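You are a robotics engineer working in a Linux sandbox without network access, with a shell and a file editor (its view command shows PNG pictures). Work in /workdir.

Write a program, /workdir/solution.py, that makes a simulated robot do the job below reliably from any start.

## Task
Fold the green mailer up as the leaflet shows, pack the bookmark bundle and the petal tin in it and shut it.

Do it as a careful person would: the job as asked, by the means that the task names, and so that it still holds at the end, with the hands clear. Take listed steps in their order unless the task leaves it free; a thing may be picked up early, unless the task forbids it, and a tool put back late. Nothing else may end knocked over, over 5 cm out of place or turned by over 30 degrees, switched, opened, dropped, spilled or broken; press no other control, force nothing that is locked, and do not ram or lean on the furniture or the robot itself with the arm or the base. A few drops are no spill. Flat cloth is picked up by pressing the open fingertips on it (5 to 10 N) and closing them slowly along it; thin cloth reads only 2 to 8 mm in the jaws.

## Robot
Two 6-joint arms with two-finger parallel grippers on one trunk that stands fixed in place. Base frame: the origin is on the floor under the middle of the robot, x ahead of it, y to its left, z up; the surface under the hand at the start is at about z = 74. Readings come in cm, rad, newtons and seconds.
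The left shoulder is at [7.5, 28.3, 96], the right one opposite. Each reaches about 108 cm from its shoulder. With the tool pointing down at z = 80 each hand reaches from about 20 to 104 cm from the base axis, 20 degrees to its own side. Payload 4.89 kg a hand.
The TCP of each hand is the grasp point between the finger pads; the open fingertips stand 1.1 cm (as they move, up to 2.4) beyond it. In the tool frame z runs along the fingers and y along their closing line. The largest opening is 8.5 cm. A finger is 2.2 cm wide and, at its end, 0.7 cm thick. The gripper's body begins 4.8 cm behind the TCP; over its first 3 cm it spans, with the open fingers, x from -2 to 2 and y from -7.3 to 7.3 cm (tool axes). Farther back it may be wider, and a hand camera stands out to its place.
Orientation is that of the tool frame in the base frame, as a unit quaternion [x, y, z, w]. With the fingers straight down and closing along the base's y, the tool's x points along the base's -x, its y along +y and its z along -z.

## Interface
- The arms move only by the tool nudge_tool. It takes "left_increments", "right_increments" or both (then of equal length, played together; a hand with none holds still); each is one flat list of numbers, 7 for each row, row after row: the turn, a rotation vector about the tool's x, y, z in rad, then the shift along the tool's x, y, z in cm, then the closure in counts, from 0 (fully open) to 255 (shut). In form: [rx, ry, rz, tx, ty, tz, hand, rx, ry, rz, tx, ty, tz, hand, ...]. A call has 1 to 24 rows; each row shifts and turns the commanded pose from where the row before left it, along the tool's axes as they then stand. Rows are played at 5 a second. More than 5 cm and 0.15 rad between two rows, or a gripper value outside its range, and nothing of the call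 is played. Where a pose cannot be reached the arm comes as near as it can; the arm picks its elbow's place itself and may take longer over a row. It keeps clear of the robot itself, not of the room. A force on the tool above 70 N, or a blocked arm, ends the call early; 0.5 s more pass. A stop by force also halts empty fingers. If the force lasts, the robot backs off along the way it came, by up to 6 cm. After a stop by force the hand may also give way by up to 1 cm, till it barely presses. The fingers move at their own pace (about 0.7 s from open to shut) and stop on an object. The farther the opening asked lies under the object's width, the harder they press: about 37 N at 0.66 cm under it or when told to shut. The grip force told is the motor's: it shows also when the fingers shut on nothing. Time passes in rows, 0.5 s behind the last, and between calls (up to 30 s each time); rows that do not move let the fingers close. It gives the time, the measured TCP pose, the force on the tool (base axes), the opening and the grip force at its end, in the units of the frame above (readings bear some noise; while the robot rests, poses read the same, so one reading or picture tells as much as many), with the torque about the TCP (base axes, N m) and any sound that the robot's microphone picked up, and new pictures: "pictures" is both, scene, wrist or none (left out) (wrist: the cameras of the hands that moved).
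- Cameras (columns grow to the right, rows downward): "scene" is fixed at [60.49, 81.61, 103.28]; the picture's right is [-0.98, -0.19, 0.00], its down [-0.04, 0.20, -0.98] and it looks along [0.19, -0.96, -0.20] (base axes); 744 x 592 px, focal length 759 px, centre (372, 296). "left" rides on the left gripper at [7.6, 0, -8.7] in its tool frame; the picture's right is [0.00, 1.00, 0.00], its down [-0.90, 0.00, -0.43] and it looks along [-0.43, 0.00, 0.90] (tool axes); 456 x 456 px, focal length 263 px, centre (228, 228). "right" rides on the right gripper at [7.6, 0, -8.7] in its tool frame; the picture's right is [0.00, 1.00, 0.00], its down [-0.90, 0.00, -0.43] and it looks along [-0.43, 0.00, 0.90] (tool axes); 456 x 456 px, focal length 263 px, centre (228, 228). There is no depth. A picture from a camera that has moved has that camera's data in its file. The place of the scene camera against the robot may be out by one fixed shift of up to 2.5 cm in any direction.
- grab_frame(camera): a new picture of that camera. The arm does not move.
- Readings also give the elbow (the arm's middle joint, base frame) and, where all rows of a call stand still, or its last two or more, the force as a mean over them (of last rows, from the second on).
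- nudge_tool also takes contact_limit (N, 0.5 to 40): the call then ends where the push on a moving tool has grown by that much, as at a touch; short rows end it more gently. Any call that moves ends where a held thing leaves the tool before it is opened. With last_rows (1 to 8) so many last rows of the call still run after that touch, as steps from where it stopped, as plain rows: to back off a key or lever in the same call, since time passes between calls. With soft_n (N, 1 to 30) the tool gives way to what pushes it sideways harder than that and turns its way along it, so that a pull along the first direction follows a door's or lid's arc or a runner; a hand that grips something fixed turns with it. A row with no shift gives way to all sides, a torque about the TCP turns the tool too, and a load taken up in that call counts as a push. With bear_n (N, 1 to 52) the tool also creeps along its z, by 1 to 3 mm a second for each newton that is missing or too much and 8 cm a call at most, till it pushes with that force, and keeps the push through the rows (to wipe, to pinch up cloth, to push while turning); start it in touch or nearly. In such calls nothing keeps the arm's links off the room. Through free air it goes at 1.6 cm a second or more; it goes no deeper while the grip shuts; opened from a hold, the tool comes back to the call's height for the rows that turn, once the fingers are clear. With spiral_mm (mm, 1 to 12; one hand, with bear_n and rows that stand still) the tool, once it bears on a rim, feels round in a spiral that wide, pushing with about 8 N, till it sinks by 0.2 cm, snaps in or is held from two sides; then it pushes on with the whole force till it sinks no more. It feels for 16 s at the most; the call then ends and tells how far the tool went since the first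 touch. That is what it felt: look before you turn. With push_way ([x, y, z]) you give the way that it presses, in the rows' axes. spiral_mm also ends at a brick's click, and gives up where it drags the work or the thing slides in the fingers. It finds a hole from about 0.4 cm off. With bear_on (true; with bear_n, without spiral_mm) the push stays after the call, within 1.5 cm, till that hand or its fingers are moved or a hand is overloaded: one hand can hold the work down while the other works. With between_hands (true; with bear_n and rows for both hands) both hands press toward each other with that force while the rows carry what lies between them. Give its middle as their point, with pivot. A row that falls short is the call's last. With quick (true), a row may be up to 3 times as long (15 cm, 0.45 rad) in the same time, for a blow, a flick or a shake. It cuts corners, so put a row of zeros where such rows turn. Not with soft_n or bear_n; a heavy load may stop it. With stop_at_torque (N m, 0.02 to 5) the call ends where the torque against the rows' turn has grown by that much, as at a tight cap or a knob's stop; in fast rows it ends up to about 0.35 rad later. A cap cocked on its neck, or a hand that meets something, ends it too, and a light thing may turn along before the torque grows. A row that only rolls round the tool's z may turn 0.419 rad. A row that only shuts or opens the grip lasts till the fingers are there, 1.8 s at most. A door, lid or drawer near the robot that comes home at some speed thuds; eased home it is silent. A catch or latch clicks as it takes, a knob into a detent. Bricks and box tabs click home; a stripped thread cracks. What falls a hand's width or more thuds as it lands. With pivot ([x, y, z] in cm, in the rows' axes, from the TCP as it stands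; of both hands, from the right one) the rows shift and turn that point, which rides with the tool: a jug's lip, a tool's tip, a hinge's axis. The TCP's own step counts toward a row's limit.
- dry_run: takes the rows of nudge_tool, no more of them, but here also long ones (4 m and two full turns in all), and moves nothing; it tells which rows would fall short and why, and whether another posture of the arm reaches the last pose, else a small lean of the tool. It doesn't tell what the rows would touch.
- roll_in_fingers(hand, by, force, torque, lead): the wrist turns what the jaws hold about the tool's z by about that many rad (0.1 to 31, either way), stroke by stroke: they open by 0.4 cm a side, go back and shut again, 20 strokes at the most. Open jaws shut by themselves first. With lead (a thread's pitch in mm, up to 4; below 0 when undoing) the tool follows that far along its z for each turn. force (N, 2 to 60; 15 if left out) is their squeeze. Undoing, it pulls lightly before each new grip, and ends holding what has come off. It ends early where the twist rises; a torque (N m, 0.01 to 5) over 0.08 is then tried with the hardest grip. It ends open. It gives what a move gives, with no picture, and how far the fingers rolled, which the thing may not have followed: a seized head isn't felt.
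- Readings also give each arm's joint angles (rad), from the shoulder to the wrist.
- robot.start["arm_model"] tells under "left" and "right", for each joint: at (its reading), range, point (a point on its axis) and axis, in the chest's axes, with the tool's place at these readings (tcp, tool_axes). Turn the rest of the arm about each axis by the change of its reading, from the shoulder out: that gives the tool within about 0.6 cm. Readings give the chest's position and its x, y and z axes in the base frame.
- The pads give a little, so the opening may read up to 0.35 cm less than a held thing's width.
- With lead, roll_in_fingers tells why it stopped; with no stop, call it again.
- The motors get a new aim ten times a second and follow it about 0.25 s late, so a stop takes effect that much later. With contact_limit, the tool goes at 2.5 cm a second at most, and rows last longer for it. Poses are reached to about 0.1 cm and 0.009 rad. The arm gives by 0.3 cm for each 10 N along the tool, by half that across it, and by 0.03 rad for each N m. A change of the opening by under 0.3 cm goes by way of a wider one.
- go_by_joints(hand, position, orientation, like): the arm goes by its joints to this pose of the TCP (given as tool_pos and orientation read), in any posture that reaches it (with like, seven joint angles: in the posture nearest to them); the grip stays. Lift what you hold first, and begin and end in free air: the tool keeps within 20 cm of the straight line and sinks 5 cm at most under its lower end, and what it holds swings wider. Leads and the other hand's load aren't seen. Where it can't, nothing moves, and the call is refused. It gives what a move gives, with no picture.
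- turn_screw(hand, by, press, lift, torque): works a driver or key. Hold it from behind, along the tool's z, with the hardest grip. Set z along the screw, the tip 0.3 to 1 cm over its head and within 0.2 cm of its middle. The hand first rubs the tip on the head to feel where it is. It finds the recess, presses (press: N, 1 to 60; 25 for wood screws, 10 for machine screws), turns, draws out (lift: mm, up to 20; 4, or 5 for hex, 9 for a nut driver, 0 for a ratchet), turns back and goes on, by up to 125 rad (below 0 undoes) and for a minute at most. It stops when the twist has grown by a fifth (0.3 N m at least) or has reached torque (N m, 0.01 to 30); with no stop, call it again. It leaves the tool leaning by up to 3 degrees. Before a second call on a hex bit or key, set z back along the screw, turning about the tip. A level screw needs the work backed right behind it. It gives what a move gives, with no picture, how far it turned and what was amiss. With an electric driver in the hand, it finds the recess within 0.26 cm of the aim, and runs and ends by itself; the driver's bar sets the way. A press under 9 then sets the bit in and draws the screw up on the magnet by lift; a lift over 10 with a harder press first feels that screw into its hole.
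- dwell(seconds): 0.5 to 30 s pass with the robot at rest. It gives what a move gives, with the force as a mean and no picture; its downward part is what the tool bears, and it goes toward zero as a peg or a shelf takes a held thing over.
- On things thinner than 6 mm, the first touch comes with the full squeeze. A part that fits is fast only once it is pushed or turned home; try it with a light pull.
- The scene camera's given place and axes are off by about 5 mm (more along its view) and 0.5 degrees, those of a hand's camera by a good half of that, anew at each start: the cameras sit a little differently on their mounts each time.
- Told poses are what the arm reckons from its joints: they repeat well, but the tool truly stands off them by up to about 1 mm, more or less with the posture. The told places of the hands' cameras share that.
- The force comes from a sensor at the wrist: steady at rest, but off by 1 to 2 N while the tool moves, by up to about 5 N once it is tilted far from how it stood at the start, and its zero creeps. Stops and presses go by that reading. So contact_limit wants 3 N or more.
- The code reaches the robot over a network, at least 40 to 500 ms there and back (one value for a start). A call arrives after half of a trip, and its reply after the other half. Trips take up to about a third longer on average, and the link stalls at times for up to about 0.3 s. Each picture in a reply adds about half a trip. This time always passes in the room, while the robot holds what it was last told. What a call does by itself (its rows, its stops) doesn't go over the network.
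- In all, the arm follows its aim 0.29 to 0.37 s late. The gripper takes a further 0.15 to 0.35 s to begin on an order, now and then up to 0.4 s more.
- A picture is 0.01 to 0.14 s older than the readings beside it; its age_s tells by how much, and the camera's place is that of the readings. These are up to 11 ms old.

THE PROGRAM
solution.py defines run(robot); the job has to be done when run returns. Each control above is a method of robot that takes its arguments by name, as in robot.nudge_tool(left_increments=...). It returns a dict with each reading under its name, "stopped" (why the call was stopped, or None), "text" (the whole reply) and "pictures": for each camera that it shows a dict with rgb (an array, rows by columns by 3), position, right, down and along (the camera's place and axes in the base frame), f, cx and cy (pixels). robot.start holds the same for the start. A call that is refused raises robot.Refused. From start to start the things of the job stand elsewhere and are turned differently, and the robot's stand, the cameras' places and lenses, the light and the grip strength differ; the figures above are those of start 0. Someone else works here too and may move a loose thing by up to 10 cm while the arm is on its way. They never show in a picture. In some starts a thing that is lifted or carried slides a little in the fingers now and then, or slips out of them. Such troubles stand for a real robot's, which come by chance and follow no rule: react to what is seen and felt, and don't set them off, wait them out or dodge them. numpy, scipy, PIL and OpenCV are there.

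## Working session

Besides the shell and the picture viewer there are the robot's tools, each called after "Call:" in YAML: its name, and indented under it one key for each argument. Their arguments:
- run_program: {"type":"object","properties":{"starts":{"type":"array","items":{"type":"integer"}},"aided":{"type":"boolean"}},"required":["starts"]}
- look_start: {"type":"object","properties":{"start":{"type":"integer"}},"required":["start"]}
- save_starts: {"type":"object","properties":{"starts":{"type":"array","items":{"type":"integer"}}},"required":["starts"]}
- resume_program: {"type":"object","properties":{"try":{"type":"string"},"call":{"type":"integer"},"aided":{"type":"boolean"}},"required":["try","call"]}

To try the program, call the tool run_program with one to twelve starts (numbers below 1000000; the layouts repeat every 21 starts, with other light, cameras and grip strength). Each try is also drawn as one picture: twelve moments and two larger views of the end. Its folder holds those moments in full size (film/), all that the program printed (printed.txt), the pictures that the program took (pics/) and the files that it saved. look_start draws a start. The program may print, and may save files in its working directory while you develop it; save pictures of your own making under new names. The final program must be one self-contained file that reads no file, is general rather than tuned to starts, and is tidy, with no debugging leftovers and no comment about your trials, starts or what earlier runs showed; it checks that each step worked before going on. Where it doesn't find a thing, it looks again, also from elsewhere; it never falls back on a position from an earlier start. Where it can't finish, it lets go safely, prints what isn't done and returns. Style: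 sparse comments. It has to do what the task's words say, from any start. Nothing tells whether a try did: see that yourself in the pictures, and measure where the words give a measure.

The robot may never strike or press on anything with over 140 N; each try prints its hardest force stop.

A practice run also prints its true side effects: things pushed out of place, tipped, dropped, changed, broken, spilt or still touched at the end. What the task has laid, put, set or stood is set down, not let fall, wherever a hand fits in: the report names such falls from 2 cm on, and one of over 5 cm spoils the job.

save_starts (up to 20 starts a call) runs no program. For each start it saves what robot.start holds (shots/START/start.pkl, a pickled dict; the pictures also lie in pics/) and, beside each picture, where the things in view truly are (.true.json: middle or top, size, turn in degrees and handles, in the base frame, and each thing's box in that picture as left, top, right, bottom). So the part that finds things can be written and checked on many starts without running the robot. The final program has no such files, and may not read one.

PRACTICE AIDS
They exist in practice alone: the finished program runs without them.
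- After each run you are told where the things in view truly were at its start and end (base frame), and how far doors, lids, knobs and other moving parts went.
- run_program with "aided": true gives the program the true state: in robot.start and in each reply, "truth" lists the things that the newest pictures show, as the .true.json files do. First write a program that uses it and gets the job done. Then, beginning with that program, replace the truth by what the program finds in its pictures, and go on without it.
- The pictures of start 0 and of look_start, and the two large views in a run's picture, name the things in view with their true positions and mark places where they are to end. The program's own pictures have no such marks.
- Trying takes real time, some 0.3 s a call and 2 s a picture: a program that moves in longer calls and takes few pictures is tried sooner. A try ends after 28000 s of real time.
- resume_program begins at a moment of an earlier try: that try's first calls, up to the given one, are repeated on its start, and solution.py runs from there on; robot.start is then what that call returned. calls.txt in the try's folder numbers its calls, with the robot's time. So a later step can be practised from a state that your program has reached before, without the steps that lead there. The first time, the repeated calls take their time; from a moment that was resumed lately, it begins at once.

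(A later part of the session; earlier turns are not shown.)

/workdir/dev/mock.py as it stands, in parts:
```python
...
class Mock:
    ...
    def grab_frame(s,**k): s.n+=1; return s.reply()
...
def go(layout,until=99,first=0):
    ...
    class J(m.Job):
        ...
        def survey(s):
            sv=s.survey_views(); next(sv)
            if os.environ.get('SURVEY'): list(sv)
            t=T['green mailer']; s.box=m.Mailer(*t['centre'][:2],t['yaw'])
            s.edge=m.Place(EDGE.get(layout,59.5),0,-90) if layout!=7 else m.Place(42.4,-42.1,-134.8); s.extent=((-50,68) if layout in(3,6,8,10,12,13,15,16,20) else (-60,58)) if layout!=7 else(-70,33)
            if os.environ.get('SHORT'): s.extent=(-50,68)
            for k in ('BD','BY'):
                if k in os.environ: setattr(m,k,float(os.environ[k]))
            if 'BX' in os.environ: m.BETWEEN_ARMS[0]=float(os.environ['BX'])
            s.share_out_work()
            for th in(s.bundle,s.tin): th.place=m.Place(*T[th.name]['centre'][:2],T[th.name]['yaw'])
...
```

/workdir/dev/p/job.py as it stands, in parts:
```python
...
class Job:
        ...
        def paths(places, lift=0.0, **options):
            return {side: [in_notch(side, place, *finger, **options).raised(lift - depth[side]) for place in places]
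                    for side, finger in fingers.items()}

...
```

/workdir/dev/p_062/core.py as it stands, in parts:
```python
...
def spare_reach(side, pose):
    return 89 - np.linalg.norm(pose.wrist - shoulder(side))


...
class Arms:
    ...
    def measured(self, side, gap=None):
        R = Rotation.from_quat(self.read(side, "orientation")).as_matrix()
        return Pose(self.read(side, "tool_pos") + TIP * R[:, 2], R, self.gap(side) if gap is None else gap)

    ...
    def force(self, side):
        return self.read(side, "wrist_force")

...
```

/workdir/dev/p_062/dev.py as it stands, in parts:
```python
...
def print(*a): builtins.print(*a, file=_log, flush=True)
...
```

View /workdir/tmp/a.png

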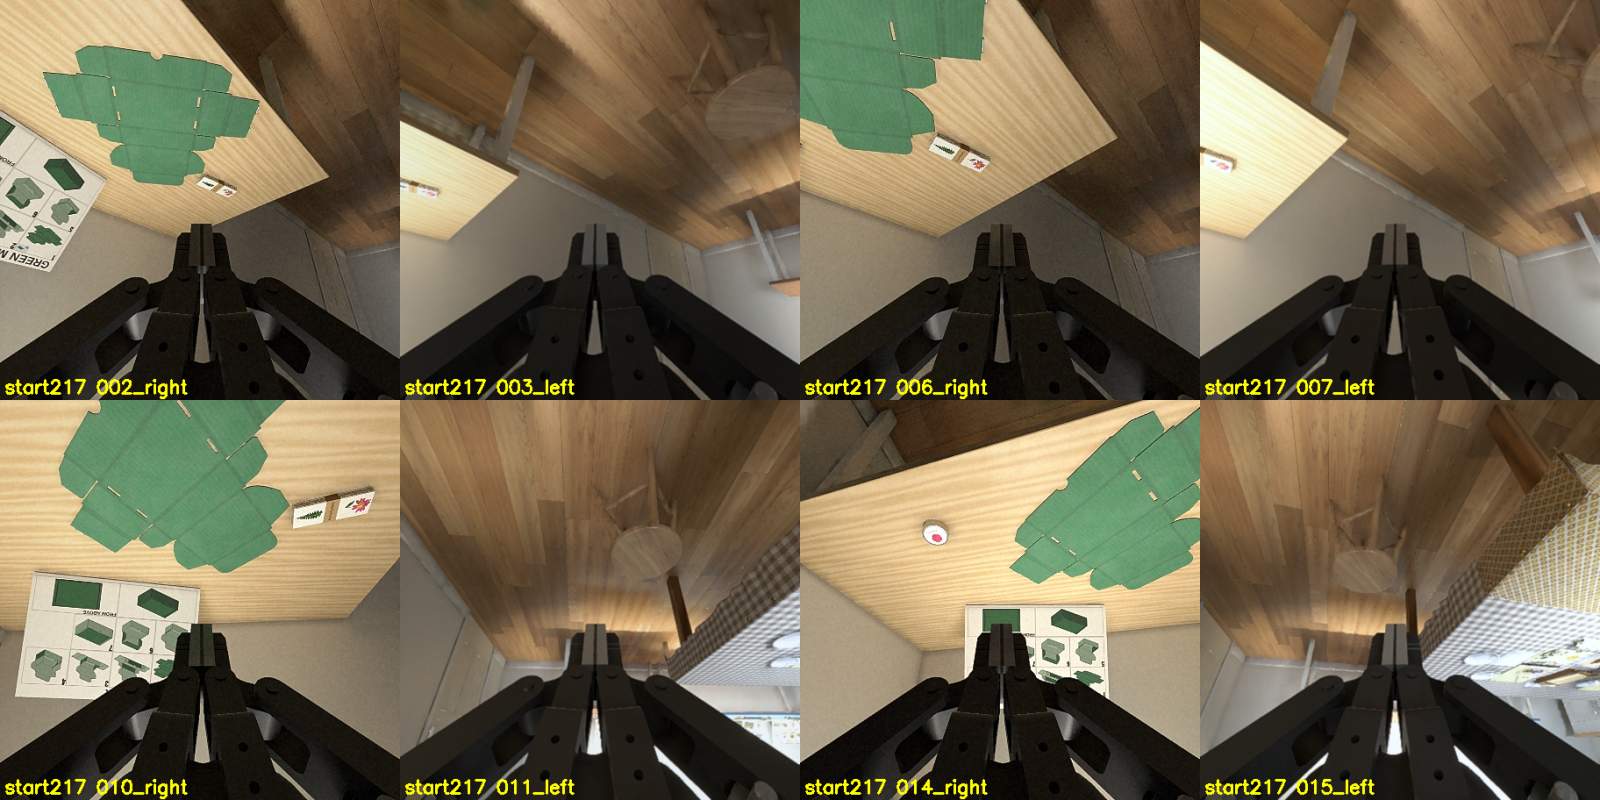

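```bash
cd /workdir; for r in 213 212; do python3 - $r <<'E'
import sys
L=[l.split() for l in open(f'/workdir/runs/062_start{sys.argv[1]}/calls.txt') if l[0].isdigit()]
t=0;out=[]
for l in L:
    d=float(l[1])-t;t=float(l[1])
    out.append('[%s]'%l[0] if l[3]=='grab_frame' else '%.1f'%d)
print(' '.join(out)); print()
E
done; head -3 runs/062_start213/calls.txt
```

```text
2.7 [2] [3] 4.6 2.9 [6] 3.0 2.3 2.3 7.4 1.6 2.5 1.2 2.1 [15] 4.0 [17] [18] 3.3 1.6 1.3 5.5 5.2 1.3 3.6 [26] [27] 4.4 2.4 1.3 2.3 2.8 2.7 [34] [35] 3.5 1.5 1.3 5.6 1.5 1.3 3.3 [43] [44] 3.5 2.5 [47] 3.4 [49] 3.4 [51] 3.3 4.0 [54] 3.4 [56] 3.4 [58] 4.8 4.5 2.2 1.5 2.5 5.6 0.9 2.9 1.5 2.9 [69] [70] 8.6 4.5 3.6 5.5 1.1 2.5 2.7 [78] [79] 12.2 3.3 1.5 1.8 3.1 5.6 1.3 4.1 2.6 2.1 4.2 [91] [92] 10.9 2.1 3.7 5.6 1.0 2.4 5.0 [100] [101] 6.9 4.1 3.1 1.4 4.9 5.3 3.1 4.5 5.1 2.9 2.7 3.0 [114] [115] 6.6 3.9 3.3 1.1 4.9 5.4 3.2 4.6 5.1 3.1 2.9 2.6 [128] [129] 5.3 3.9 3.3 5.5 2.5 3.4 1.5 1.1 2.7 3.9 2.2 1.5 0.9 2.9 5.7 2.9 3.2 1.8 2.7 2.5 [150] 6.8 1.9 1.1 1.3 3.5 5.6 1.7 1.7 2.6 2.5 1.7 1.5 1.3 1.8 2.5 2.9 2.8 [168] [169] 9.9 2.9 2.9 2.1 2.0 1.1 1.5 3.5 5.6 1.5 1.9 2.5 2.0 1.7 1.5 1.3 1.7 2.6 2.7 2.7 [190] [191] 11.7 2.9 [194] 2.8 2.3 2.1 4.0 2.9 1.3 2.9 [202] [203] 9.1 2.9 [206] 2.2 2.3 2.3 5.5 0.9 4.5 2.3 1.3 2.7 [216] [217] 8.0 3.3 [220] 1.6 2.4 2.3 5.5 0.9 3.7 2.5 1.3 2.5 [230] [231] 5.7 2.9 2.9 3.9 5.6 1.9 3.3 1.7 2.9 2.6 2.9 5.5 1.9 3.5 4.3 2.9 4.1 5.0 2.5 2.6 [252] [253] 8.4 3.9 1.9 3.8 2.9 5.5 2.9 1.5 1.7 2.6 [264] [265] 8.6 2.5 1.5

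2.1 [2] [3] 4.6 3.4 [6] 2.4 1.7 3.9 1.0 2.1 [12] 3.4 2.3 2.3 7.4 1.5 2.5 1.0 2.3 [21] 4.0 [23] [24] 3.3 1.5 1.2 5.5 2.1 1.2 2.9 [32] [33] 4.4 2.3 1.2 5.5 1.1 1.2 3.1 [41] [42] 3.8 1.4 1.3 2.8 1.2 2.9 [49] [50] 3.4 3.3 [53] 3.3 [55] 3.4 [57] 4.0 3.9 [60] 4.1 [62] 3.3 [64] 4.2 3.9 1.3 1.4 2.5 5.5 0.8 2.9 1.4 3.1 [75] [76] 8.5 4.4 3.5 5.5 1.0 2.5 2.6 [84] [85] 8.6 3.4 1.5 1.6 3.3 5.4 1.3 4.1 2.5 2.0 4.2 [97] [98] 11.3 2.2 3.7 5.5 1.0 2.3 4.8 [106] [107] 13.0 4.0 3.1 1.2 4.9 5.1 3.9 4.4 5.1 2.9 2.8 2.7 [120] [121] 7.8 4.7 2.8 1.1 4.9 5.0 3.1 4.4 5.1 2.9 3.5 2.7 [134] [135] 8.7 4.0 3.2 5.5 2.5 3.1 1.5 1.0 2.5 3.8 2.1 2.0 0.9 2.9 5.4 2.9 3.2 1.7 2.6 2.5 [156] 7.3 1.9 1.2 1.3 3.4 6.1 1.5 1.4 1.5 1.9 1.6 1.5 1.3 1.6 2.5 3.0 2.7 [174] [175] 8.4 2.9 2.8 2.3 1.8 1.1 1.5 3.4 6.1 1.9 0.7 1.2 1.1 1.9 1.6 1.5 1.2 1.7 2.4 2.5 2.8 [197] [198] 9.7 2.8 [201] 3.1 2.2 2.5 5.5 3.0 4.4 2.5 1.2 3.4 [211] [212] 7.7 3.9 [215] 1.5 2.3 2.3 5.2 3.6 2.7 1.2 2.5 [224] [225] 5.3 3.7 2.7 3.7 5.5 1.8 3.3 2.5 2.9 3.3 2.8 5.5 1.9 3.2 4.3 2.6 4.2 4.5 2.8 3.4 [246] [247] 7.7 3.8 1.9 3.7 2.8 5.5 1.4 2.4 1.5 1.7 2.5 [259] [260] 12.3 2.5 1.5

1 2.7 s nudge_tool
2 2.8 s grab_frame
3 3.0 s grab_frame
```

```bash
cd /workdir/dev; sed -n '/def slide_blank/,/def lies_at/p' p/job.py; cat > ../tmp/x3.py <<'E'
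_move = Arms.move
def _m(s, paths, **o):
    if sys._getframe(1).f_code.co_name == 'slide_blank' and o.get('speed') == 8:
        L = sys._getframe(1).f_locals
        print('SLIDE', {h: (f[0][:2], f[-1]) for h, f in L['fingers'].items()}, {h: round(float(d), 2) for h, d in L['depth'].items()}, 'F', s.force(1), s.force(-1), 'free', L['free'])
        for h in paths: print('  PATH', h, ' '.join('%.0f,%.0f(%.0f)' % (*p.p[:2], spare_reach(h, p)) for p in paths[h][2::2]))
        try: return _move(s, paths, **o)
        finally: print('  END F', s.force(1), s.force(-1), s.measured(1).p, s.measured(-1).p)
    return _move(s, paths, **o)
Arms.move = _m
OPT['nocal'] = True
E
EXTRA=tmp/x3.py ./mk "until=3"
```

```text
    def slide_blank(self):
        """Cages the blank between two fingers that press lightly on the table, and slides it as far as they can."""
        def paths(places, lift=0.0, **options):
            return {side: [in_notch(side, place, *finger, **options).raised(lift - depth[side]) for place in places]
                    for side, finger in fingers.items()}

        route, depth = self.route(), dict.fromkeys(NAME, 0.14)
        pairs = cages(np.sign(wrap(route[-1].yaw - route[0].yaw)) or 1)
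        choices = [{RIGHT: (*right, leaning == RIGHT), LEFT: (*left, leaning == LEFT)}
                   for leaning in (None, RIGHT, LEFT) for right, left in pairs]
        fingers = max(choices, key=lambda fingers: len(self.followed(route, fingers)))
        route = self.followed(route, fingers)
        if len(route) < 2:
            raise Trouble("the mailer is out of reach")
        self.travel({side: path[0] for side, path in paths(route[:1], 8, clear=1.2).items()})
        free = {side: self.arms.force(side)[2] for side in NAME}
        self.arms.move(paths(route[:1], 1, clear=1.2), speed=10)
        self.arms.move(paths(route[:1], clear=1.2), speed=2)
        for side in NAME:
            depth[side] += np.clip((3 + free[side] - self.arms.force(side)[2]) / STIFFNESS, -0.08, 0.12)
        self.arms.move(paths(route[:1] * 2 + route), speed=8)
        self.arms.move(paths(route[-1:], 4, clear=1.2), speed=10)
        self.box = self.box.moved_to(route[-1])

    def lies_at(self, goal, across, deep, degrees):
```

Call:
run_program:
  starts: [213,226,45]
  aided: true

```text
start 213: the program ran to its end; ended at 82 s after 36 calls; force stops 0; side effects: none; picture: runs/063_start213/film.png
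truly, at the start (base frame, cm): green mailer middle [80.2, -22.5, 74.1], turned 22.0 degrees; bookmark bundle middle [79.6, 24.1, 74.8], turned 62.0 degrees; green mailer inside top [80.1, -22.1, 74.3], turned 22.0 degrees; petal tin middle [75.2, -43.4, 74.9], turned 10.0 degrees; green mailer tuck flap middle [70.8, 0.6, 74.1], turned to -0.0 degrees (shut 90.0, open 0.0); green mailer lid middle [73.8, -6.8, 74.1], turned to -0.0 degrees (shut 90.0, open 0.0); green mailer left lid wing middle [64.2, -10.7, 74.1], turned to 0.0 degrees (shut 90.0, open 0.0); green mailer left front ear middle [72.8, -34.7, 74.1], turned to -0.0 degrees (shut 90.0, open 0.0); green mailer left inner wall middle [63.0, -29.6, 74.1], turned to 0.0 degrees (shut 90.0, open 0.0); green mailer left wall top middle [65.9, -28.4, 74.1], turned to 0.0 degrees (shut 90.0, open 0.0); green mailer left outer wall middle [68.9, -27.2, 74.1], turned to -0.0 degrees (shut 90.0, open 0.0); green mailer right lid wing middle [83.3, -2.8, 74.1], turned to 0.0 degrees (shut 90.0, open 0.0); green mailer back wall middle [77.0, -14.6, 74.1], turned to -0.0 degrees (shut 90.0, open 0.0); green mailer left back ear middle [66.4, -19.1, 74.1], turned to 0.0 degrees (shut 90.0, open 0.0); green mailer front wall middle [83.5, -30.4, 74.1], turned to 0.0 degrees (shut 90.0, open 0.0); green mailer right back ear middle [87.7, -10.4, 74.1], turned to 0.0 degrees (shut 90.0, open 0.0)
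truly, at the end (base frame, cm): green mailer middle [65.0, 6.2, 74.2], turned -89.0 degrees; bookmark bundle middle [87.2, 40.1, 74.8], turned 62.0 degrees; green mailer inside top [65.4, 6.2, 74.3], turned -89.0 degrees; petal tin middle [75.2, -43.4, 74.9], turned 10.0 degrees; green mailer right front ear middle [56.8, -5.4, 74.1], turned to -0.8 degrees (shut 90.0, open 0.0); green mailer left front ear middle [56.5, 17.6, 74.1], turned to 0.0 degrees (shut 90.0, open 0.0); green mailer left wall top middle [64.9, 21.7, 74.2], turned to 0.1 degrees (shut 90.0, open 0.0); green mailer right wall top middle [65.2, -9.3, 74.2], turned to 0.0 degrees (shut 90.0, open 0.0); green mailer right outer wall middle [65.2, -6.0, 74.2], turned to 0.0 degrees (shut 90.0, open 0.0); green mailer left outer wall middle [64.9, 18.5, 74.2], turned to -0.0 degrees (shut 90.0, open 0.0); green mailer left inner wall middle [64.8, 24.9, 74.2], turned to 0.0 degrees (shut 90.0, open 0.0); green mailer right inner wall middle [65.3, -12.4, 74.2], turned to 0.0 degrees (shut 90.0, open 0.0); green mailer front wall middle [56.5, 6.1, 74.1], turned to -0.0 degrees (shut 90.0, open 0.0); green mailer left back ear middle [73.3, 17.8, 74.2], turned to 0.0 degrees (shut 90.0, open 0.0); green mailer right back ear middle [73.6, -5.2, 74.2], turned to 0.0 degrees (shut 90.0, open 0.0)
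truly, parts that move: green mailer tuck flap turns from 90 (shut) to 0 (open) degrees: -0 at the start, -0 to 0.9 on the way, 0.9 at the end; green mailer lid turns from 90 (shut) to 0 (open) degrees: -0 at the start, -0.5 to -0 on the way, 0 at the end; green mailer left lid wing turns from 90 (shut) to 0 (open) degrees: 0 at the start, 0 to 0.2 on the way, 0.2 at the end; green mailer left front ear turns from 90 (shut) to 0 (open) degrees: -0 at the start, -1.1 to -0 on the way, 0 at the end; green mailer left inner wall turns from 90 (shut) to 0 (open) degrees: 0 at the start, 0 to 0 on the way, 0 at the end; green mailer left wall top turns from 90 (shut) to 0 (open) degrees: 0 at the start, 0 to 0.1 on the way, 0.1 at the end; green mailer left outer wall turns from 90 (shut) to 0 (open) degrees: -0 at the start, -1.1 to -0 on the way, -0 at the end; green mailer right lid wing turns from 90 (shut) to 0 (open) degrees: 0 at the start, 0 to 0.2 on the way, 0.2 at the end

start 226: the program ran to its end; ended at 87 s after 44 calls; force stops 0; side effects: none; picture: runs/063_start226/film.png
truly, at the start (base frame, cm): green mailer middle [79.9, -8.3, 74.1], turned 151.0 degrees; bookmark bundle middle [90.5, 26.9, 74.8], turned 2.0 degrees; green mailer inside top [79.7, -8.6, 74.3], turned 151.0 degrees; petal tin middle [102.5, -30.6, 74.9], turned 178.0 degrees; green mailer tuck flap middle [67.8, -30.1, 74.1], turned to -0.0 degrees (shut 90.0, open 0.0); green mailer lid middle [71.7, -23.1, 74.1], turned to -0.0 degrees (shut 90.0, open 0.0); green mailer left lid wing middle [80.7, -28.2, 74.1], turned to 0.0 degrees (shut 90.0, open 0.0); green mailer right lid wing middle [62.6, -18.2, 74.1], turned to 0.0 degrees (shut 90.0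, open 0.0); green mailer back wall middle [75.8, -15.8, 74.1], turned to -0.0 degrees (shut 90.0, open 0.0); green mailer left back ear middle [85.9, -21.2, 74.1], turned to 0.0 degrees (shut 90.0, open 0.0); green mailer right back ear middle [65.8, -10.1, 74.1], turned to 0.0 degrees (shut 90.0, open 0.0); green mailer left outer wall middle [90.6, -14.2, 74.1], turned to -0.0 degrees (shut 90.0, open 0.0); green mailer right outer wall middle [69.2, -2.3, 74.1], turned to -0.0 degrees (shut 90.0, open 0.0); green mailer left wall top middle [93.5, -15.7, 74.1], turned to 0.0 degrees (shut 90.0, open 0.0); green mailer right wall top middle [66.3, -0.8, 74.1], turned to -0.0 degrees (shut 90.0, open 0.0); green mailer left inner wall middle [96.3, -17.3, 74.1], turned to 0.0 degrees (shut 90.0, open 0.0)
truly, at the end (base frame, cm): green mailer middle [69.2, 6.6, 74.2], turned -92.0 degrees; bookmark bundle middle [91.1, 37.6, 74.8], turned 2.0 degrees; green mailer inside top [69.6, 6.6, 74.3], turned -92.0 degrees; petal tin middle [102.5, -30.6, 74.9], turned 178.0 degrees; green mailer left front ear middle [61.1, 18.3, 74.2], turned to 0.2 degrees (shut 90.0, open 0.0); green mailer right front ear middle [60.4, -4.6, 74.1], turned to -0.5 degrees (shut 90.0, open 0.0); green mailer right wall top middle [68.7, -8.9, 74.2], turned to -0.2 degrees (shut 90.0, open 0.0); green mailer right inner wall middle [68.6, -12.1, 74.3], turned to 0.2 degrees (shut 90.0, open 0.0); green mailer left outer wall middle [69.6, 18.8, 74.2], turned to 0.0 degrees (shut 90.0, open 0.0); green mailer right outer wall middle [68.8, -5.7, 74.2], turned to 0.5 degrees (shut 90.0, open 0.0); green mailer left wall top middle [69.7, 22.1, 74.2], turned to 0.1 degrees (shut 90.0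, open 0.0); green mailer left inner wall middle [69.8, 25.2, 74.2], turned to 0.0 degrees (shut 90.0, open 0.0); green mailer front wall middle [60.7, 6.8, 74.2], turned to 0.6 degrees (shut 90.0, open 0.0); green mailer right back ear middle [77.3, -5.1, 74.2], turned to 0.0 degrees (shut 90.0, open 0.0); green mailer left back ear middle [78.0, 17.8, 74.2], turned to -0.7 degrees (shut 90.0, open 0.0)
truly, parts that move: green mailer tuck flap turns from 90 (shut) to 0 (open) degrees: -0 at the start, -0 to 0.1 on the way, 0.1 at the end; green mailer lid turns from 90 (shut) to 0 (open) degrees: -0 at the start, -0 to -0 on the way, -0 at the end; green mailer left lid wing turns from 90 (shut) to 0 (open) degrees: 0 at the start, 0 to 0 on the way, 0 at the end; green mailer right lid wing turns from 90 (shut) to 0 (open) degrees: 0 at the start, 0 to 0.1 on the way, 0.1 at the end; green mailer back wall turns from 90 (shut) to 0 (open) degrees: -0 at the start, -1.3 to -0 on the way, -0.4 at the end; green mailer left back ear turns from 90 (shut) to 0 (open) degrees: 0 at the start, -1.9 to 0 on the way, -0.7 at the end; green mailer right back ear turns from 90 (shut) to 0 (open) degrees: 0 at the start, 0 to 0 on the way, 0 at the end; green mailer left outer wall turns from 90 (shut) to 0 (open) degrees: -0 at the start, -0 to 0.1 on the way, 0 at the end

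start 45: the program ran to its end; ended at 93 s after 39 calls; force stops 0; side effects: none; picture: runs/063_start45/film.png
truly, at the start (base frame, cm): green mailer middle [80.2, -22.5, 74.1], turned 22.0 degrees; bookmark bundle middle [79.6, 24.1, 74.8], turned 62.0 degrees; green mailer inside top [80.1, -22.1, 74.3], turned 22.0 degrees; petal tin middle [75.2, -43.4, 74.9], turned 10.0 degrees; green mailer left inner wall middle [63.0, -29.6, 74.1], turned to 0.0 degrees (shut 90.0, open 0.0); green mailer left wall top middle [65.9, -28.4, 74.1], turned to 0.0 degrees (shut 90.0, open 0.0); green mailer left outer wall middle [68.9, -27.1, 74.1], turned to -0.0 degrees (shut 90.0, open 0.0); green mailer left back ear middle [66.4, -19.1, 74.1], turned to 0.0 degrees (shut 90.0, open 0.0); green mailer left front ear middle [72.8, -34.6, 74.1], turned to -0.0 degrees (shut 90.0, open 0.0); green mailer left lid wing middle [64.2, -10.7, 74.1], turned to 0.0 degrees (shut 90.0, open 0.0); green mailer tuck flap middle [70.8, 0.6, 74.1], turned to -0.0 degrees (shut 90.0, open 0.0); green mailer back wall middle [77.0, -14.6, 74.1], turned to -0.0 degrees (shut 90.0, open 0.0); green mailer front wall middle [83.5, -30.4, 74.1], turned to 0.0 degrees (shut 90.0, open 0.0); green mailer lid middle [73.8, -6.8, 74.1], turned to -0.0 degrees (shut 90.0, open 0.0); green mailer right lid wing middle [83.3, -2.8, 74.1], turned to 0.0 degrees (shut 90.0, open 0.0)
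truly, at the end (base frame, cm): green mailer middle [65.1, 5.8, 74.2], turned -90.0 degrees; bookmark bundle middle [86.7, 39.8, 74.8], turned 62.0 degrees; green mailer inside top [65.5, 5.8, 74.3], turned -90.0 degrees; petal tin middle [75.2, -43.4, 74.9], turned 10.0 degrees; green mailer left front ear middle [56.8, 17.4, 74.1], turned to 0.0 degrees (shut 90.0, open 0.0); green mailer right front ear middle [56.6, -5.6, 74.1], turned to -0.5 degrees (shut 90.0, open 0.0); green mailer left wall top middle [65.2, 21.3, 74.2], turned to 0.1 degrees (shut 90.0, open 0.0); green mailer left outer wall middle [65.2, 18.1, 74.2], turned to -0.0 degrees (shut 90.0, open 0.0); green mailer right wall top middle [65.0, -9.7, 74.2], turned to 0.1 degrees (shut 90.0, open 0.0); green mailer right outer wall middle [65.1, -6.4, 74.2], turned to 0.0 degrees (shut 90.0, open 0.0); green mailer left inner wall middle [65.3, 24.5, 74.2], turned to 0.0 degrees (shut 90.0, open 0.0); green mailer right inner wall middle [65.0, -12.8, 74.2], turned to 0.0 degrees (shut 90.0, open 0.0); green mailer front wall middle [56.6, 5.9, 74.1], turned to -0.3 degrees (shut 90.0, open 0.0); green mailer right back ear middle [73.5, -5.7, 74.2], turned to 0.0 degrees (shut 90.0, open 0.0); green mailer left back ear middle [73.6, 17.3, 74.2], turned to 0.0 degrees (shut 90.0, open 0.0)
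truly, parts that move: green mailer left inner wall turns from 90 (shut) to 0 (open) degrees: 0 at the start, 0 to 0 on the way, 0 at the end; green mailer left wall top turns from 90 (shut) to 0 (open) degrees: 0 at the start, 0 to 0.1 on the way, 0.1 at the end; green mailer left outer wall turns from 90 (shut) to 0 (open) degrees: -0 at the start, -1 to -0 on the way, -0 at the end; green mailer left back ear turns from 90 (shut) to 0 (open) degrees: 0 at the start, 0 to 0 on the way, 0 at the end; green mailer left front ear turns from 90 (shut) to 0 (open) degrees: -0 at the start, -1 to -0 on the way, 0 at the end; green mailer left lid wing turns from 90 (shut) to 0 (open) degrees: 0 at the start, 0 to 1.4 on the way, 0.2 at the end; green mailer tuck flap turns from 90 (shut) to 0 (open) degrees: -0 at the start, -0 to 0.7 on the way, 0.7 at the end; green mailer back wall turns from 90 (shut) to 0 (open) degrees: -0 at the start, -0.5 to -0 on the way, -0 at the end
```

```bash
cd /workdir; for s in 213 45 226; do echo == $s; cut -c1-230 runs/063_start$s/log.txt; done
```

```text
== 213
#3 2s DONE 0 find the mailer and the  cpu 3
#6 11s spot bundle [79.14 23.69] 63 err [-0.46 -0.41] 1
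#15 33s spot bundle [86.81 39.6 ] 63 err [-0.39 -0.5 ] 1
#15 33s DONE 1 make room for folding cpu 8
#18 38s blank M 80.2 -22.5 0.0 22 t0 |  | err -0.29 0.03 -0.1 
SLIDE {1: (array([-14.2 ,  -5.77]), False), -1: (array([ 8.25, 21.72]), False)} {1: 0.17, -1: 0.26} F [-0.3  0.5  2.2] [ 0.2 -0.1  0.6] free {1: np.float64(-0.1), -1: np.float64(0.7)}
  PATH 1 68,-35(26) 67,-31(26) 67,-27(26) 66,-23(26) 66,-19(25) 65,-15(24) 64,-12(23) 63,-9(23) 60,-7(24) 58,-5(25) 57,-2(24) 56,1(23)
  PATH -1 80,2(4) 80,6(7) 79,9(9) 79,13(11) 78,17(13) 78,21(14) 77,25(16) 78,26(15) 82,25(11) 84,24(8) 87,22(5) 90,20(2)
  END F [-0.2  0.4 -0.7] [-1.9  2.9  6.2] [55.42  2.38 73.85] [90.65 18.47 73.97]
#24 56s cage (array([-16.,  -8.]), 0) (array([11., 23.]), 0) to [72.3   2.28] -26
#27 60s blank M 72.1 1.9 0.1 -26 t1 |  | err -0.01 -0.05 -0.3 
SLIDE {1: (array([14.2 , -5.77]), False), -1: (array([-8.25, 21.72]), False)} {1: 0.14, -1: 0.26} F [-0.1  0.4  2.3] [0.3 0.  0.4] free {1: np.float64(-0.7), -1: np.float64(0.1)}
  PATH 1 83,-11(6) 81,-12(7) 78,-12(11) 75,-13(14) 71,-12(17) 67,-12(21) 63,-11(24) 60,-10(26)
  PATH -1 73,26(20) 75,26(18) 78,26(15) 81,25(12) 83,24(10) 85,22(8) 86,20(6) 87,17(4)
  END F [-0.2  0.1 -0.4] [2.3 2.6 5. ] [57.86 -9.15 73.81] [87.61 15.99 73.97]
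#33 77s cage (array([16., -8.]), 0) (array([-10.,  24.]), 0) to [64.83  6.4 ] -89
#36 81s blank M 65.0 6.2 0.1 -89 t0 |  | err -0.06 -0.07 -0.6 
#36 81s DONE 2 bring the mailer to the  cpu 11
== 45
#6 9s DONE 0 find the mailer and the  cpu 7
#9 18s spot bundle [79.65 23.82] 62 err [ 0.05 -0.28] 0
#18 41s spot bundle [86.85 39.56] 62 err [ 0.15 -0.24] 0
#18 41s DONE 1 make room for folding cpu 12
#21 46s blank M 80.2 -22.5 0.0 22 t0 |  | err -0.39 -0.01 0.3 
SLIDE {1: (array([-14.2 ,  -5.77]), False), -1: (array([ 8.25, 21.72]), False)} {1: 0.11, -1: 0.26} F [-0.6  0.2  3.7] [ 0.3 -0.2 -0.7] free {1: np.float64(0.1), -1: np.float64(-0.8)}
  PATH 1 68,-35(26) 67,-31(26) 67,-27(26) 66,-23(26) 66,-20(25) 65,-16(24) 65,-12(23) 63,-9(23) 61,-8(24) 59,-5(25) 57,-2(24) 56,1(23)
  PATH -1 80,2(5) 80,6(7) 79,9(9) 79,13(11) 78,17(13) 78,20(14) 77,24(16) 79,26(15) 82,25(11) 85,23(8) 87,21(5) 90,19(2)
  END F [-0.9  0.2 -0.1] [-2.5  1.5  4.7] [55.97  0.45 73.92] [89.83 19.32 74.  ]
#27 66s cage (array([-16.,  -8.]), 0) (array([11., 23.]), 0) to [72.9   1.69] -21
#30 70s blank M 72.7 1.3 0.1 -22 t0 |  | err -0.27 -0.29 0.2 
SLIDE {1: (array([14.2 , -5.77]), False), -1: (array([-8.25, 21.72]), False)} {1: 0.16, -1: 0.12} F [-1.   0.4  2.7] [-1.   0.1  3.1] free {1: np.float64(0.1), -1: np.float64(-0.4)}
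  PATH 1 84,-11(5) 83,-11(6) 80,-13(9) 77,-13(12) 73,-13(16) 69,-13(19) 65,-12(22) 62,-11(25) 58,-9(27)
  PATH -1 72,25(21) 74,26(19) 77,26(16) 80,25(13) 83,24(10) 85,23(8) 86,21(6) 87,18(4) 88,15(3)
  END F [-0.1 -0.1 -0.2] [ 1.7 -0.2  1.7] [57.89 -9.44 73.83] [87.89 15.42 74.01]
#36 88s cage (array([16., -8.]), 0) (array([-10.,  24.]), 0) to [65.09  6.06] -90
#39 92s blank M 65.1 5.8 0.1 -90 t0 |  | err 0.13 -0.37 -0.5 
#39 92s DONE 2 bring the mailer to the  cpu 15
== 226
#3 2s DONE 0 find the mailer and the  cpu 3
#6 11s spot bundle [90.42 26.9 ] 3 err [-0.08  0.  ] 1
#15 31s spot bundle [90.98 37.63] 3 err [-0.12  0.03] 1
#15 31s DONE 1 make room for folding cpu 8
#18 35s blank M 79.9 -8.3 0.0 151 t0 |  | err 0.44 0.02 0.5 
SLIDE {1: (array([-8.25, 21.72]), False), -1: (array([14.2 , -5.77]), False)} {1: 0.23, -1: 0.09} F [0.6 0.  1. ] [-1.3  0.9  4.4] free {1: np.float64(-0.3), -1: np.float64(0.4)}
  PATH 1 77,-32(17) 78,-29(16) 78,-25(15) 78,-21(14) 79,-18(12) 79,-14(11) 82,-14(7) 86,-13(4)
  PATH -1 69,5(16) 69,9(17) 70,12(19) 70,16(20) 70,20(21) 71,24(21) 68,22(24) 65,20(25)
  END F [-1.2 -2.1  2.2] [-0.6  3.4  4.2] [ 87.39 -11.9   73.93] [64.21 18.81 73.98]
#24 50s cage (array([-11.,  23.]), 0) (array([17., -8.]), 0) to [79.36 10.77] 176
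#27 53s blank M 78.9 10.7 0.1 175 t0 |  | err 0.46 0.80 -0.1 
SLIDE {1: (array([ 8.25, 21.72]), False), -1: (array([-14.2 ,  -5.77]), True)} {1: 0.26, -1: 0.12} F [ 0.8 -0.8 -0.1] [-1.1 -1.4  1.1] free {1: np.float64(-0.1), -1: np.float64(-2.2)}
  PATH 1 67,-12(21) 69,-12(19) 72,-13(17) 75,-14(14) 79,-14(11) 82,-14(8) 85,-13(5) 87,-12(2)
  PATH -1 94,15(10) 95,17(10) 93,19(13) 91,21(15) 88,23(18) 85,24(21) 82,24(24) 79,25(27)
  END F [ 0.3 -1.2  0.7] [-0.5 -2.1  2.8] [ 88.15 -11.24  73.94] [76.91 24.54 74.53]
#33 68s cage (array([11., 23.]), 0) (array([-16.,  -7.]), 1) to [73.94  8.5 ] -121
#36 72s blank M 73.4 8.8 0.1 -123 t0 |  | err 0.11 -0.39 0.8 
SLIDE {1: (array([14.2 , -5.77]), True), -1: (array([-14.2 ,   5.77]), False)} {1: 0.26, -1: 0.17} F [ 0.  -0.8 -0.2] [-0.6  0.1  2.9] free {1: np.float64(-0.2), -1: np.float64(0.5)}
  PATH 1 60,0(34) 61,-3(35) 62,-5(36) 63,-8(36)
  PATH -1 87,18(4) 84,19(7) 81,20(11) 78,21(14)
  END F [-1.5 -0.2  3.6] [ 3.7 -0.4  5.6] [63.72 -8.57 74.48] [76.64 21.38 74.  ]
#41 84s cage (array([16., -7.]), 1) (array([-16.,   8.]), 0) to [69.54  6.07] -90
#44 87s blank M 69.2 6.6 0.1 -92 t0 |  | err -0.09 -0.44 0.7 
#44 87s DONE 2 bring the mailer to the  cpu 11
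```

```bash
cd /workdir; cat > solution.py <<'E'
def run(robot):
    print("\n".join(l[:260] for l in robot.start["text"].split("\n") if not l.startswith("chest") and "joint" not in l and "elbow" not in l))
    r = robot.grab_frame(camera="scene"); robot.grab_frame(camera="left"); robot.grab_frame(camera="right")
    print([(t["name"], t["centre"], t.get("yaw")) for t in r["truth"] if t["name"] == "green mailer"])
E
```

```text
(no output)
```

Call:
resume_program:
  try: "062_start213"
  call: 31
  aided: true

```text
start 213: the program ran to its end; ended at 71 s after 3 calls; force stops 1, the hardest at 70 N; side effects: gift mailer left dust is still touched; gift mailer right roll is still touched; picture: runs/064_start213/film.png
truly, at the start (base frame, cm): green mailer middle [80.2, -22.5, 74.1], turned 22.0 degrees; bookmark bundle middle [79.6, 24.1, 74.8], turned 62.0 degrees; green mailer inside top [80.1, -22.1, 74.3], turned 22.0 degrees; petal tin middle [75.2, -43.4, 74.9], turned 10.0 degrees; green mailer tuck flap middle [70.8, 0.6, 74.1], turned to -0.0 degrees (shut 90.0, open 0.0); green mailer lid middle [73.8, -6.8, 74.1], turned to -0.0 degrees (shut 90.0, open 0.0); green mailer left lid wing middle [64.2, -10.7, 74.1], turned to 0.0 degrees (shut 90.0, open 0.0); green mailer left front ear middle [72.8, -34.7, 74.1], turned to -0.0 degrees (shut 90.0, open 0.0); green mailer left inner wall middle [63.0, -29.6, 74.1], turned to 0.0 degrees (shut 90.0, open 0.0); green mailer left wall top middle [65.9, -28.4, 74.1], turned to 0.0 degrees (shut 90.0, open 0.0); green mailer left outer wall middle [68.9, -27.2, 74.1], turned to -0.0 degrees (shut 90.0, open 0.0); green mailer right lid wing middle [83.3, -2.8, 74.1], turned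 to 0.0 degrees (shut 90.0, open 0.0); green mailer back wall middle [77.0, -14.6, 74.1], turned to -0.0 degrees (shut 90.0, open 0.0); green mailer left back ear middle [66.4, -19.1, 74.1], turned to 0.0 degrees (shut 90.0, open 0.0); green mailer front wall middle [83.5, -30.4, 74.1], turned to 0.0 degrees (shut 90.0, open 0.0); green mailer right back ear middle [87.7, -10.4, 74.1], turned to 0.0 degrees (shut 90.0, open 0.0)
truly, at the end (base frame, cm): green mailer middle [72.0, 2.7, 74.2], turned -36.0 degrees; bookmark bundle middle [86.2, 40.6, 74.8], turned 62.0 degrees; green mailer inside top [72.3, 3.0, 74.3], turned -36.0 degrees; petal tin middle [75.2, -43.4, 74.9], turned 10.0 degrees; green mailer right front ear middle [76.5, -10.8, 74.2], turned to -0.0 degrees (shut 90.0, open 0.0); green mailer left lid wing middle [73.6, 22.6, 74.2], turned to 0.0 degrees (shut 90.0, open 0.0); green mailer right wall top middle [84.6, -6.3, 74.2], turned to 0.1 degrees (shut 90.0, open 0.0); green mailer right inner wall middle [87.2, -8.2, 74.2], turned to 0.0 degrees (shut 90.0, open 0.0); green mailer right outer wall middle [82.0, -4.4, 74.2], turned to -0.1 degrees (shut 90.0, open 0.0); green mailer tuck flap middle [86.6, 23.0, 74.2], turned to 0.7 degrees (shut 90.0, open 0.0); green mailer lid middle [81.9, 16.5, 74.2], turned to -0.2 degrees (shut 90.0, open 0.0); green mailer left back ear middle [67.6, 16.2, 74.2], turned to 0.0 degrees (shut 90.0, open 0.0); green mailer right back ear middle [86.3, 2.9, 74.2], turned to 0.0 degrees (shut 90.0, open 0.0); green mailer front wall middle [67.1, -4.2, 74.2], turned to 0.5 degrees (shut 90.0, open 0.0); green mailer back wall middle [77.0, 9.7, 74.2], turned to -0.3 degrees (shut 90.0, open 0.0); green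 mailer right lid wing middle [90.4, 10.5, 74.2], turned to 0.1 degrees (shut 90.0, open 0.0)
truly, parts that move: green mailer tuck flap turns from 90 (shut) to 0 (open) degrees: -0 at the start, -0 to 0.7 on the way, 0.7 at the end; green mailer lid turns from 90 (shut) to 0 (open) degrees: -0 at the start, -0.3 to -0 on the way, -0.2 at the end; green mailer left lid wing turns from 90 (shut) to 0 (open) degrees: 0 at the start, 0 to 0 on the way, 0 at the end; green mailer left front ear turns from 90 (shut) to 0 (open) degrees: -0 at the start, -0.8 to -0 on the way, -0.8 at the end; green mailer left inner wall turns from 90 (shut) to 0 (open) degrees: 0 at the start, 0 to 0 on the way, 0 at the end; green mailer left wall top turns from 90 (shut) to 0 (open) degrees: 0 at the start, 0 to 0.1 on the way, 0.1 at the end; green mailer left outer wall turns from 90 (shut) to 0 (open) degrees: -0 at the start, -0.9 to -0 on the way, -0.9 at the end; green mailer right lid wing turns from 90 (shut) to 0 (open) degrees: 0 at the start, 0 to 0.1 on the way, 0.1 at the end
time_s: 69.9
left_tool_pos: [77.21, 26.15, 76.39]
left_orientation: [0.114, 0.993, 0.0, -0.003]
left_wrist_force: [0.7, 0.7, 1.7]
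left_moment: [-0.04, 0.0, 0.01]
left_finger_gap: 0.0
left_grasp_force: 26.9
right_tool_pos: [80.85, -11.79, 76.41]
right_orientation: [-0.203, 0.979, 0.001, 0.0]
right_wrist_force: [-0.1, 0.2, -0.3]
right_moment: [-0.04, -0.02, 0.01]
right_finger_gap: 0.0
right_grasp_force: 32.2
stops so far: 1, the hardest at 70 N
stopped in row 9 (left hand): the force on the tool passed its limit at 70 N (the readings are from after the stop); the commanded pose is now the measured one
[('green mailer', [72.0, 2.7, 74.2], -36.0)]
```

```bash
cd /workdir/dev; sed -i 's/if layout!=7 else(-70,33)/if layout!=7 else(-70,49)/' mock.py; ./mk final; cp -r p p_065; awk 'length>120' ../solution.py; python3 -m pyflakes ../solution.py 2>&1 | head -3; python3 mock.py 0 99 7 16 | grep -v -E ' card [01]\.[0-9]$|push_front|push_back:(7|8|9|10|11)|r low|blank|carry|draw|square_walls' | head; md5sum ../solution.py
```

```text
python3.13: No module named pyflakes
  call 96 travel:6<views_of_box:2<look:4<pull:10<tow:14<square_up:1<roll_first:1<roll_sides:2 l+r hands 2.8
layout 7 calls 249 time 685
layout 16 calls 250 time 657
b5b80bc40da22b7d380c2045f4736339  ../solution.py
```

Call:
run_program:
  starts: [235,237,239,241,242,244,245,246,247,248,249,250]

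```text
start 235: the program ran to its end; ended at 799 s after 268 calls; force stops 0; side effects: none; picture: runs/065_start235/film.png
truly, at the start (base frame, cm): green mailer middle [71.0, -3.9, 74.1], turned -75.0 degrees; bookmark bundle middle [91.1, 27.3, 74.8], turned -129.0 degrees; green mailer inside top [71.4, -3.8, 74.3], turned -75.0 degrees; petal tin middle [95.1, -18.8, 74.9], turned -4.0 degrees; green mailer right front ear middle [65.9, -17.2, 74.1], turned to -0.0 degrees (shut 90.0, open 0.0); green mailer right wall top middle [75.0, -18.9, 74.1], turned to 0.0 degrees (shut 90.0, open 0.0); green mailer right inner wall middle [75.9, -21.9, 74.1], turned to 0.0 degrees (shut 90.0, open 0.0); green mailer right outer wall middle [74.2, -15.8, 74.1], turned to -0.0 degrees (shut 90.0, open 0.0); green mailer front wall middle [62.7, -6.2, 74.1], turned to 0.0 degrees (shut 90.0, open 0.0); green mailer right back ear middle [82.1, -12.8, 74.1], turned to 0.0 degrees (shut 90.0, open 0.0); green mailer back wall middle [79.2, -1.7, 74.1], turned to -0.0 degrees (shut 90.0, open 0.0); green mailer left front ear middle [59.8, 4.9, 74.1], turned to -0.0 degrees (shut 90.0, open 0.0); green mailer right lid wing middle [90.1, -9.4, 74.1], turned to 0.0 degrees (shut 90.0, open 0.0); green mailer left outer wall middle [67.7, 7.9, 74.1], turned to -0.0 degrees (shut 90.0, open 0.0)
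truly, at the end (base frame, cm): green mailer middle [69.4, 6.4, 74.1], turned -90.0 degrees; green mailer lid middle [69.7, 6.4, 80.0], turned to 91.1 degrees (shut 90.0, open 0.0); green mailer tuck flap middle [64.2, 6.4, 77.4], turned to 87.9 degrees (shut 90.0, open 0.0); green mailer right wall top middle [69.4, -2.6, 79.9], turned to 91.9 degrees (shut 90.0, open 0.0); green mailer left wall top middle [69.5, 15.4, 79.9], turned to 91.7 degrees (shut 90.0, open 0.0); green mailer front wall middle [63.6, 6.4, 77.0], turned to 87.1 degrees (shut 90.0, open 0.0); green mailer right lid wing middle [69.6, -1.8, 77.8], turned to 88.8 degrees (shut 90.0, open 0.0); green mailer left lid wing middle [69.7, 14.6, 77.8], turned to 88.8 degrees (shut 90.0, open 0.0); green mailer right front ear middle [66.1, -2.6, 77.0], turned to 89.5 degrees (shut 90.0, open 0.0); green mailer left front ear middle [66.2, 15.4, 77.0], turned to 89.5 degrees (shut 90.0, open 0.0); green mailer right inner wall middle [69.4, -2.2, 77.1], turned to 87.4 degrees (shut 90.0, open 0.0); green mailer back wall middle [75.2, 6.4, 77.1], turned to 88.7 degrees (shut 90.0, open 0.0); green mailer left inner wall middle [69.5, 15.0, 77.1], turned to 87.6 degrees (shut 90.0, open 0.0); green mailer right outer wall middle [69.4, -3.0, 77.1], turned to 89.5 degrees (shut 90.0, open 0.0); green mailer left outer wall middle [69.5, 15.7, 77.1], turned to 89.5 degrees (shut 90.0, open 0.0)
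truly, parts that move: green mailer right front ear turns from 90 (shut) to 0 (open) degrees: -0 at the start, -3.5 to 162 on the way, 89.5 at the end; green mailer right wall top turns from 90 (shut) to 0 (open) degrees: 0 at the start, 0 to 98.1 on the way, 91.9 at the end; green mailer right inner wall turns from 90 (shut) to 0 (open) degrees: 0 at the start, 0 to 110.6 on the way, 87.4 at the end; green mailer right outer wall turns from 90 (shut) to 0 (open) degrees: -0 at the start, -0 to 90.4 on the way, 89.5 at the end; green mailer front wall turns from 90 (shut) to 0 (open) degrees: 0 at the start, 0 to 136.4 on the way, 87.1 at the end; green mailer right back ear turns from 90 (shut) to 0 (open) degrees: 0 at the start, -2.9 to 164.1 on the way, 89.5 at the end; green mailer back wall turns from 90 (shut) to 0 (open) degrees: -0 at the start, -0 to 136.4 on the way, 88.7 at the end; green mailer left front ear turns from 90 (shut) to 0 (open) degrees: -0 at the start, -3.5 to 164.9 on the way, 89.5 at the end

start 237: the program ran to its end; ended at 684 s after 259 calls; force stops 0; side effects: none; picture: runs/065_start237/film.png
truly, at the start (base frame, cm): green mailer middle [86.9, -10.1, 74.1], turned 126.0 degrees; bookmark bundle middle [84.9, 19.0, 74.8], turned -160.0 degrees; green mailer inside top [86.6, -10.4, 74.3], turned 126.0 degrees; petal tin middle [77.1, -38.5, 74.9], turned -7.0 degrees; green mailer tuck flap middle [66.6, -24.7, 74.1], turned to -0.0 degrees (shut 90.0, open 0.0); green mailer lid middle [73.1, -20.0, 74.1], turned to -0.0 degrees (shut 90.0, open 0.0); green mailer right lid wing middle [67.0, -11.7, 74.1], turned to 0.0 degrees (shut 90.0, open 0.0); green mailer left lid wing middle [79.1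, -28.5, 74.1], turned to 0.0 degrees (shut 90.0, open 0.0); green mailer right inner wall middle [76.0, 5.0, 74.1], turned to 0.0 degrees (shut 90.0, open 0.0); green mailer back wall middle [79.9, -15.1, 74.1], turned to -0.0 degrees (shut 90.0, open 0.0); green mailer right wall top middle [77.9, 2.4, 74.1], turned to 0.0 degrees (shut 90.0, open 0.0); green mailer right back ear middle [73.4, -5.7, 74.1], turned to 0.0 degrees (shut 90.0, open 0.0); green mailer left back ear middle [86.8, -24.4, 74.1], turned to 0.0 degrees (shut 90.0, open 0.0); green mailer right outer wall middle [79.8, -0.2, 74.1], turned to -0.0 degrees (shut 90.0, open 0.0); green mailer right front ear middle [87.1, 4.1, 74.1], turned to -0.0 degrees (shut 90.0, open 0.0); green mailer left outer wall middle [94.0, -20.1, 74.1], turned to -0.0 degrees (shut 90.0, open 0.0)
truly, at the end (base frame, cm): green mailer middle [70.2, 6.8, 74.1], turned -88.0 degrees; green mailer lid middle [70.9, 6.9, 80.0], turned to 95.0 degrees (shut 90.0, open 0.0); green mailer tuck flap middle [65.1, 6.6, 77.5], turned to 83.2 degrees (shut 90.0, open 0.0); green mailer left wall top middle [69.8, 15.9, 79.9], turned to 91.5 degrees (shut 90.0, open 0.0); green mailer right wall top middle [70.5, -2.2, 79.9], turned to 90.9 degrees (shut 90.0, open 0.0); green mailer front wall middle [64.3, 6.6, 77.0], turned to 85.5 degrees (shut 90.0, open 0.0); green mailer left lid wing middle [70.5, 15.1, 77.8], turned to 89.5 degrees (shut 90.0, open 0.0); green mailer right lid wing middle [71.1, -1.3, 77.8], turned to 89.9 degrees (shut 90.0, open 0.0); green mailer left front ear middle [66.4, 15.7, 77.1], turned to 89.4 degrees (shut 90.0, open 0.0); green mailer right front ear middle [67.2, -2.3, 77.1], turned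 to 89.4 degrees (shut 90.0, open 0.0); green mailer left inner wall middle [69.8, 15.5, 77.1], turned to 87.8 degrees (shut 90.0, open 0.0); green mailer right inner wall middle [70.5, -1.8, 77.1], turned to 88.4 degrees (shut 90.0, open 0.0); green mailer back wall middle [76.1, 7.1, 77.1], turned to 84.5 degrees (shut 90.0, open 0.0); green mailer left outer wall middle [69.8, 16.2, 77.1], turned to 89.5 degrees (shut 90.0, open 0.0); green mailer right outer wall middle [70.6, -2.5, 77.1], turned to 89.5 degrees (shut 90.0, open 0.0)
truly, parts that move: green mailer tuck flap turns from 90 (shut) to 0 (open) degrees: -0 at the start, -0.4 to 105 on the way, 83.2 at the end; green mailer lid turns from 90 (shut) to 0 (open) degrees: -0 at the start, -5.8 to 95 on the way, 95 at the end; green mailer right lid wing turns from 90 (shut) to 0 (open) degrees: 0 at the start, 0 to 172 on the way, 89.9 at the end; green mailer left lid wing turns from 90 (shut) to 0 (open) degrees: 0 at the start, 0 to 172 on the way, 89.5 at the end; green mailer right inner wall turns from 90 (shut) to 0 (open) degrees: 0 at the start, 0 to 108.8 on the way, 88.4 at the end; green mailer back wall turns from 90 (shut) to 0 (open) degrees: -0 at the start, -0 to 136.7 on the way, 84.5 at the end; green mailer right wall top turns from 90 (shut) to 0 (open) degrees: 0 at the start, -0.1 to 97.9 on the way, 90.9 at the end; green mailer right back ear turns from 90 (shut) to 0 (open) degrees: 0 at the start, -3.5 to 164 on the way, 89.4 at the end

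start 239: the program ran to its end; ended at 734 s after 268 calls; force stops 0; side effects: none; picture: runs/065_start239/film.png
truly, at the start (base frame, cm): green mailer middle [73.6, -9.5, 74.1], turned -124.0 degrees; bookmark bundle middle [81.2, 25.7, 74.8], turned -36.0 degrees; green mailer inside top [73.9, -9.7, 74.3], turned -124.0 degrees; petal tin middle [67.9, -37.8, 74.9], turned 56.0 degrees; green mailer right inner wall middle [63.2, -25.1, 74.1], turned to 0.0 degrees (shut 90.0, open 0.0); green mailer right wall top middle [65.0, -22.4, 74.1], turned to 0.0 degrees (shut 90.0, open 0.0); green mailer right outer wall middle [66.8, -19.7, 74.1], turned to -0.0 degrees (shut 90.0, open 0.0); green mailer left front ear middle [72.9, 4.7, 74.1], turned to -0.0 degrees (shut 90.0, open 0.0); green mailer right back ear middle [74.2, -23.7, 74.1], turned to 0.0 degrees (shut 90.0, open 0.0); green mailer right front ear middle [60.2, -14.4, 74.1], turned to -0.0 degrees (shut 90.0, open 0.0); green mailer front wall middle [66.5, -4.8, 74.1], turned to 0.0 degrees (shut 90.0, open 0.0); green mailer right lid wing middle [82.1, -27.5, 74.1], turned to 0.0 degrees (shut 90.0, open 0.0); green mailer left wall top middle [82.1, 3.4, 74.1], turned to 0.0 degrees (shut 90.0, open 0.0); green mailer left inner wall middle [83.9, 6.1, 74.1], turned to 0.0 degrees (shut 90.0, open 0.0); green mailer left outer wall middle [80.3, 0.7, 74.1], turned to -0.0 degrees (shut 90.0, open 0.0); green mailer back wall middle [80.7, -14.2, 74.1], turned to -0.0 degrees (shut 90.0, open 0.0)
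truly, at the end (base frame, cm): green mailer middle [68.8, 6.0, 74.1], turned -87.0 degrees; bookmark bundle middle [69.4, 6.3, 75.1], turned -84.0 degrees; green mailer inside top [69.2, 6.0, 74.3], turned -87.0 degrees; petal tin middle [69.4, 11.8, 76.9], turned 112.0 degrees; green mailer tuck flap middle [70.7, 6.1, 92.6], turned to 31.6 degrees (shut 90.0, open 0.0); green mailer left lid wing middle [71.4, 15.7, 85.1], turned to 51.4 degrees (shut 90.0, open 0.0); green mailer right lid wing middle [72.1, -3.0, 85.0], turned to 63.1 degrees (shut 90.0, open 0.0); green mailer lid middle [73.5, 6.3, 85.3], turned to 13.4 degrees (shut 90.0, open 0.0); green mailer left wall top middle [68.4, 15.0, 80.0], turned to 88.7 degrees (shut 90.0, open 0.0); green mailer right wall top middle [69.2, -3.0, 80.0], turned to 88.0 degrees (shut 90.0, open 0.0); green mailer left front ear middle [64.9, 14.9, 77.2], turned to 89.4 degrees (shut 90.0, open 0.0); green mailer right front ear middle [65.8, -3.1, 77.2], turned to 89.4 degrees (shut 90.0, open 0.0); green mailer left outer wall middle [68.3, 15.4, 77.1], turned to 89.5 degrees (shut 90.0, open 0.0); green mailer left inner wall middle [68.4, 14.7, 77.1], turned to 90.6 degrees (shut 90.0, open 0.0); green mailer right outer wall middle [69.2, -3.3, 77.1], turned to 89.5 degrees (shut 90.0, open 0.0); green mailer right inner wall middle [69.2, -2.6, 77.1], turned to 91.2 degrees (shut 90.0, open 0.0)
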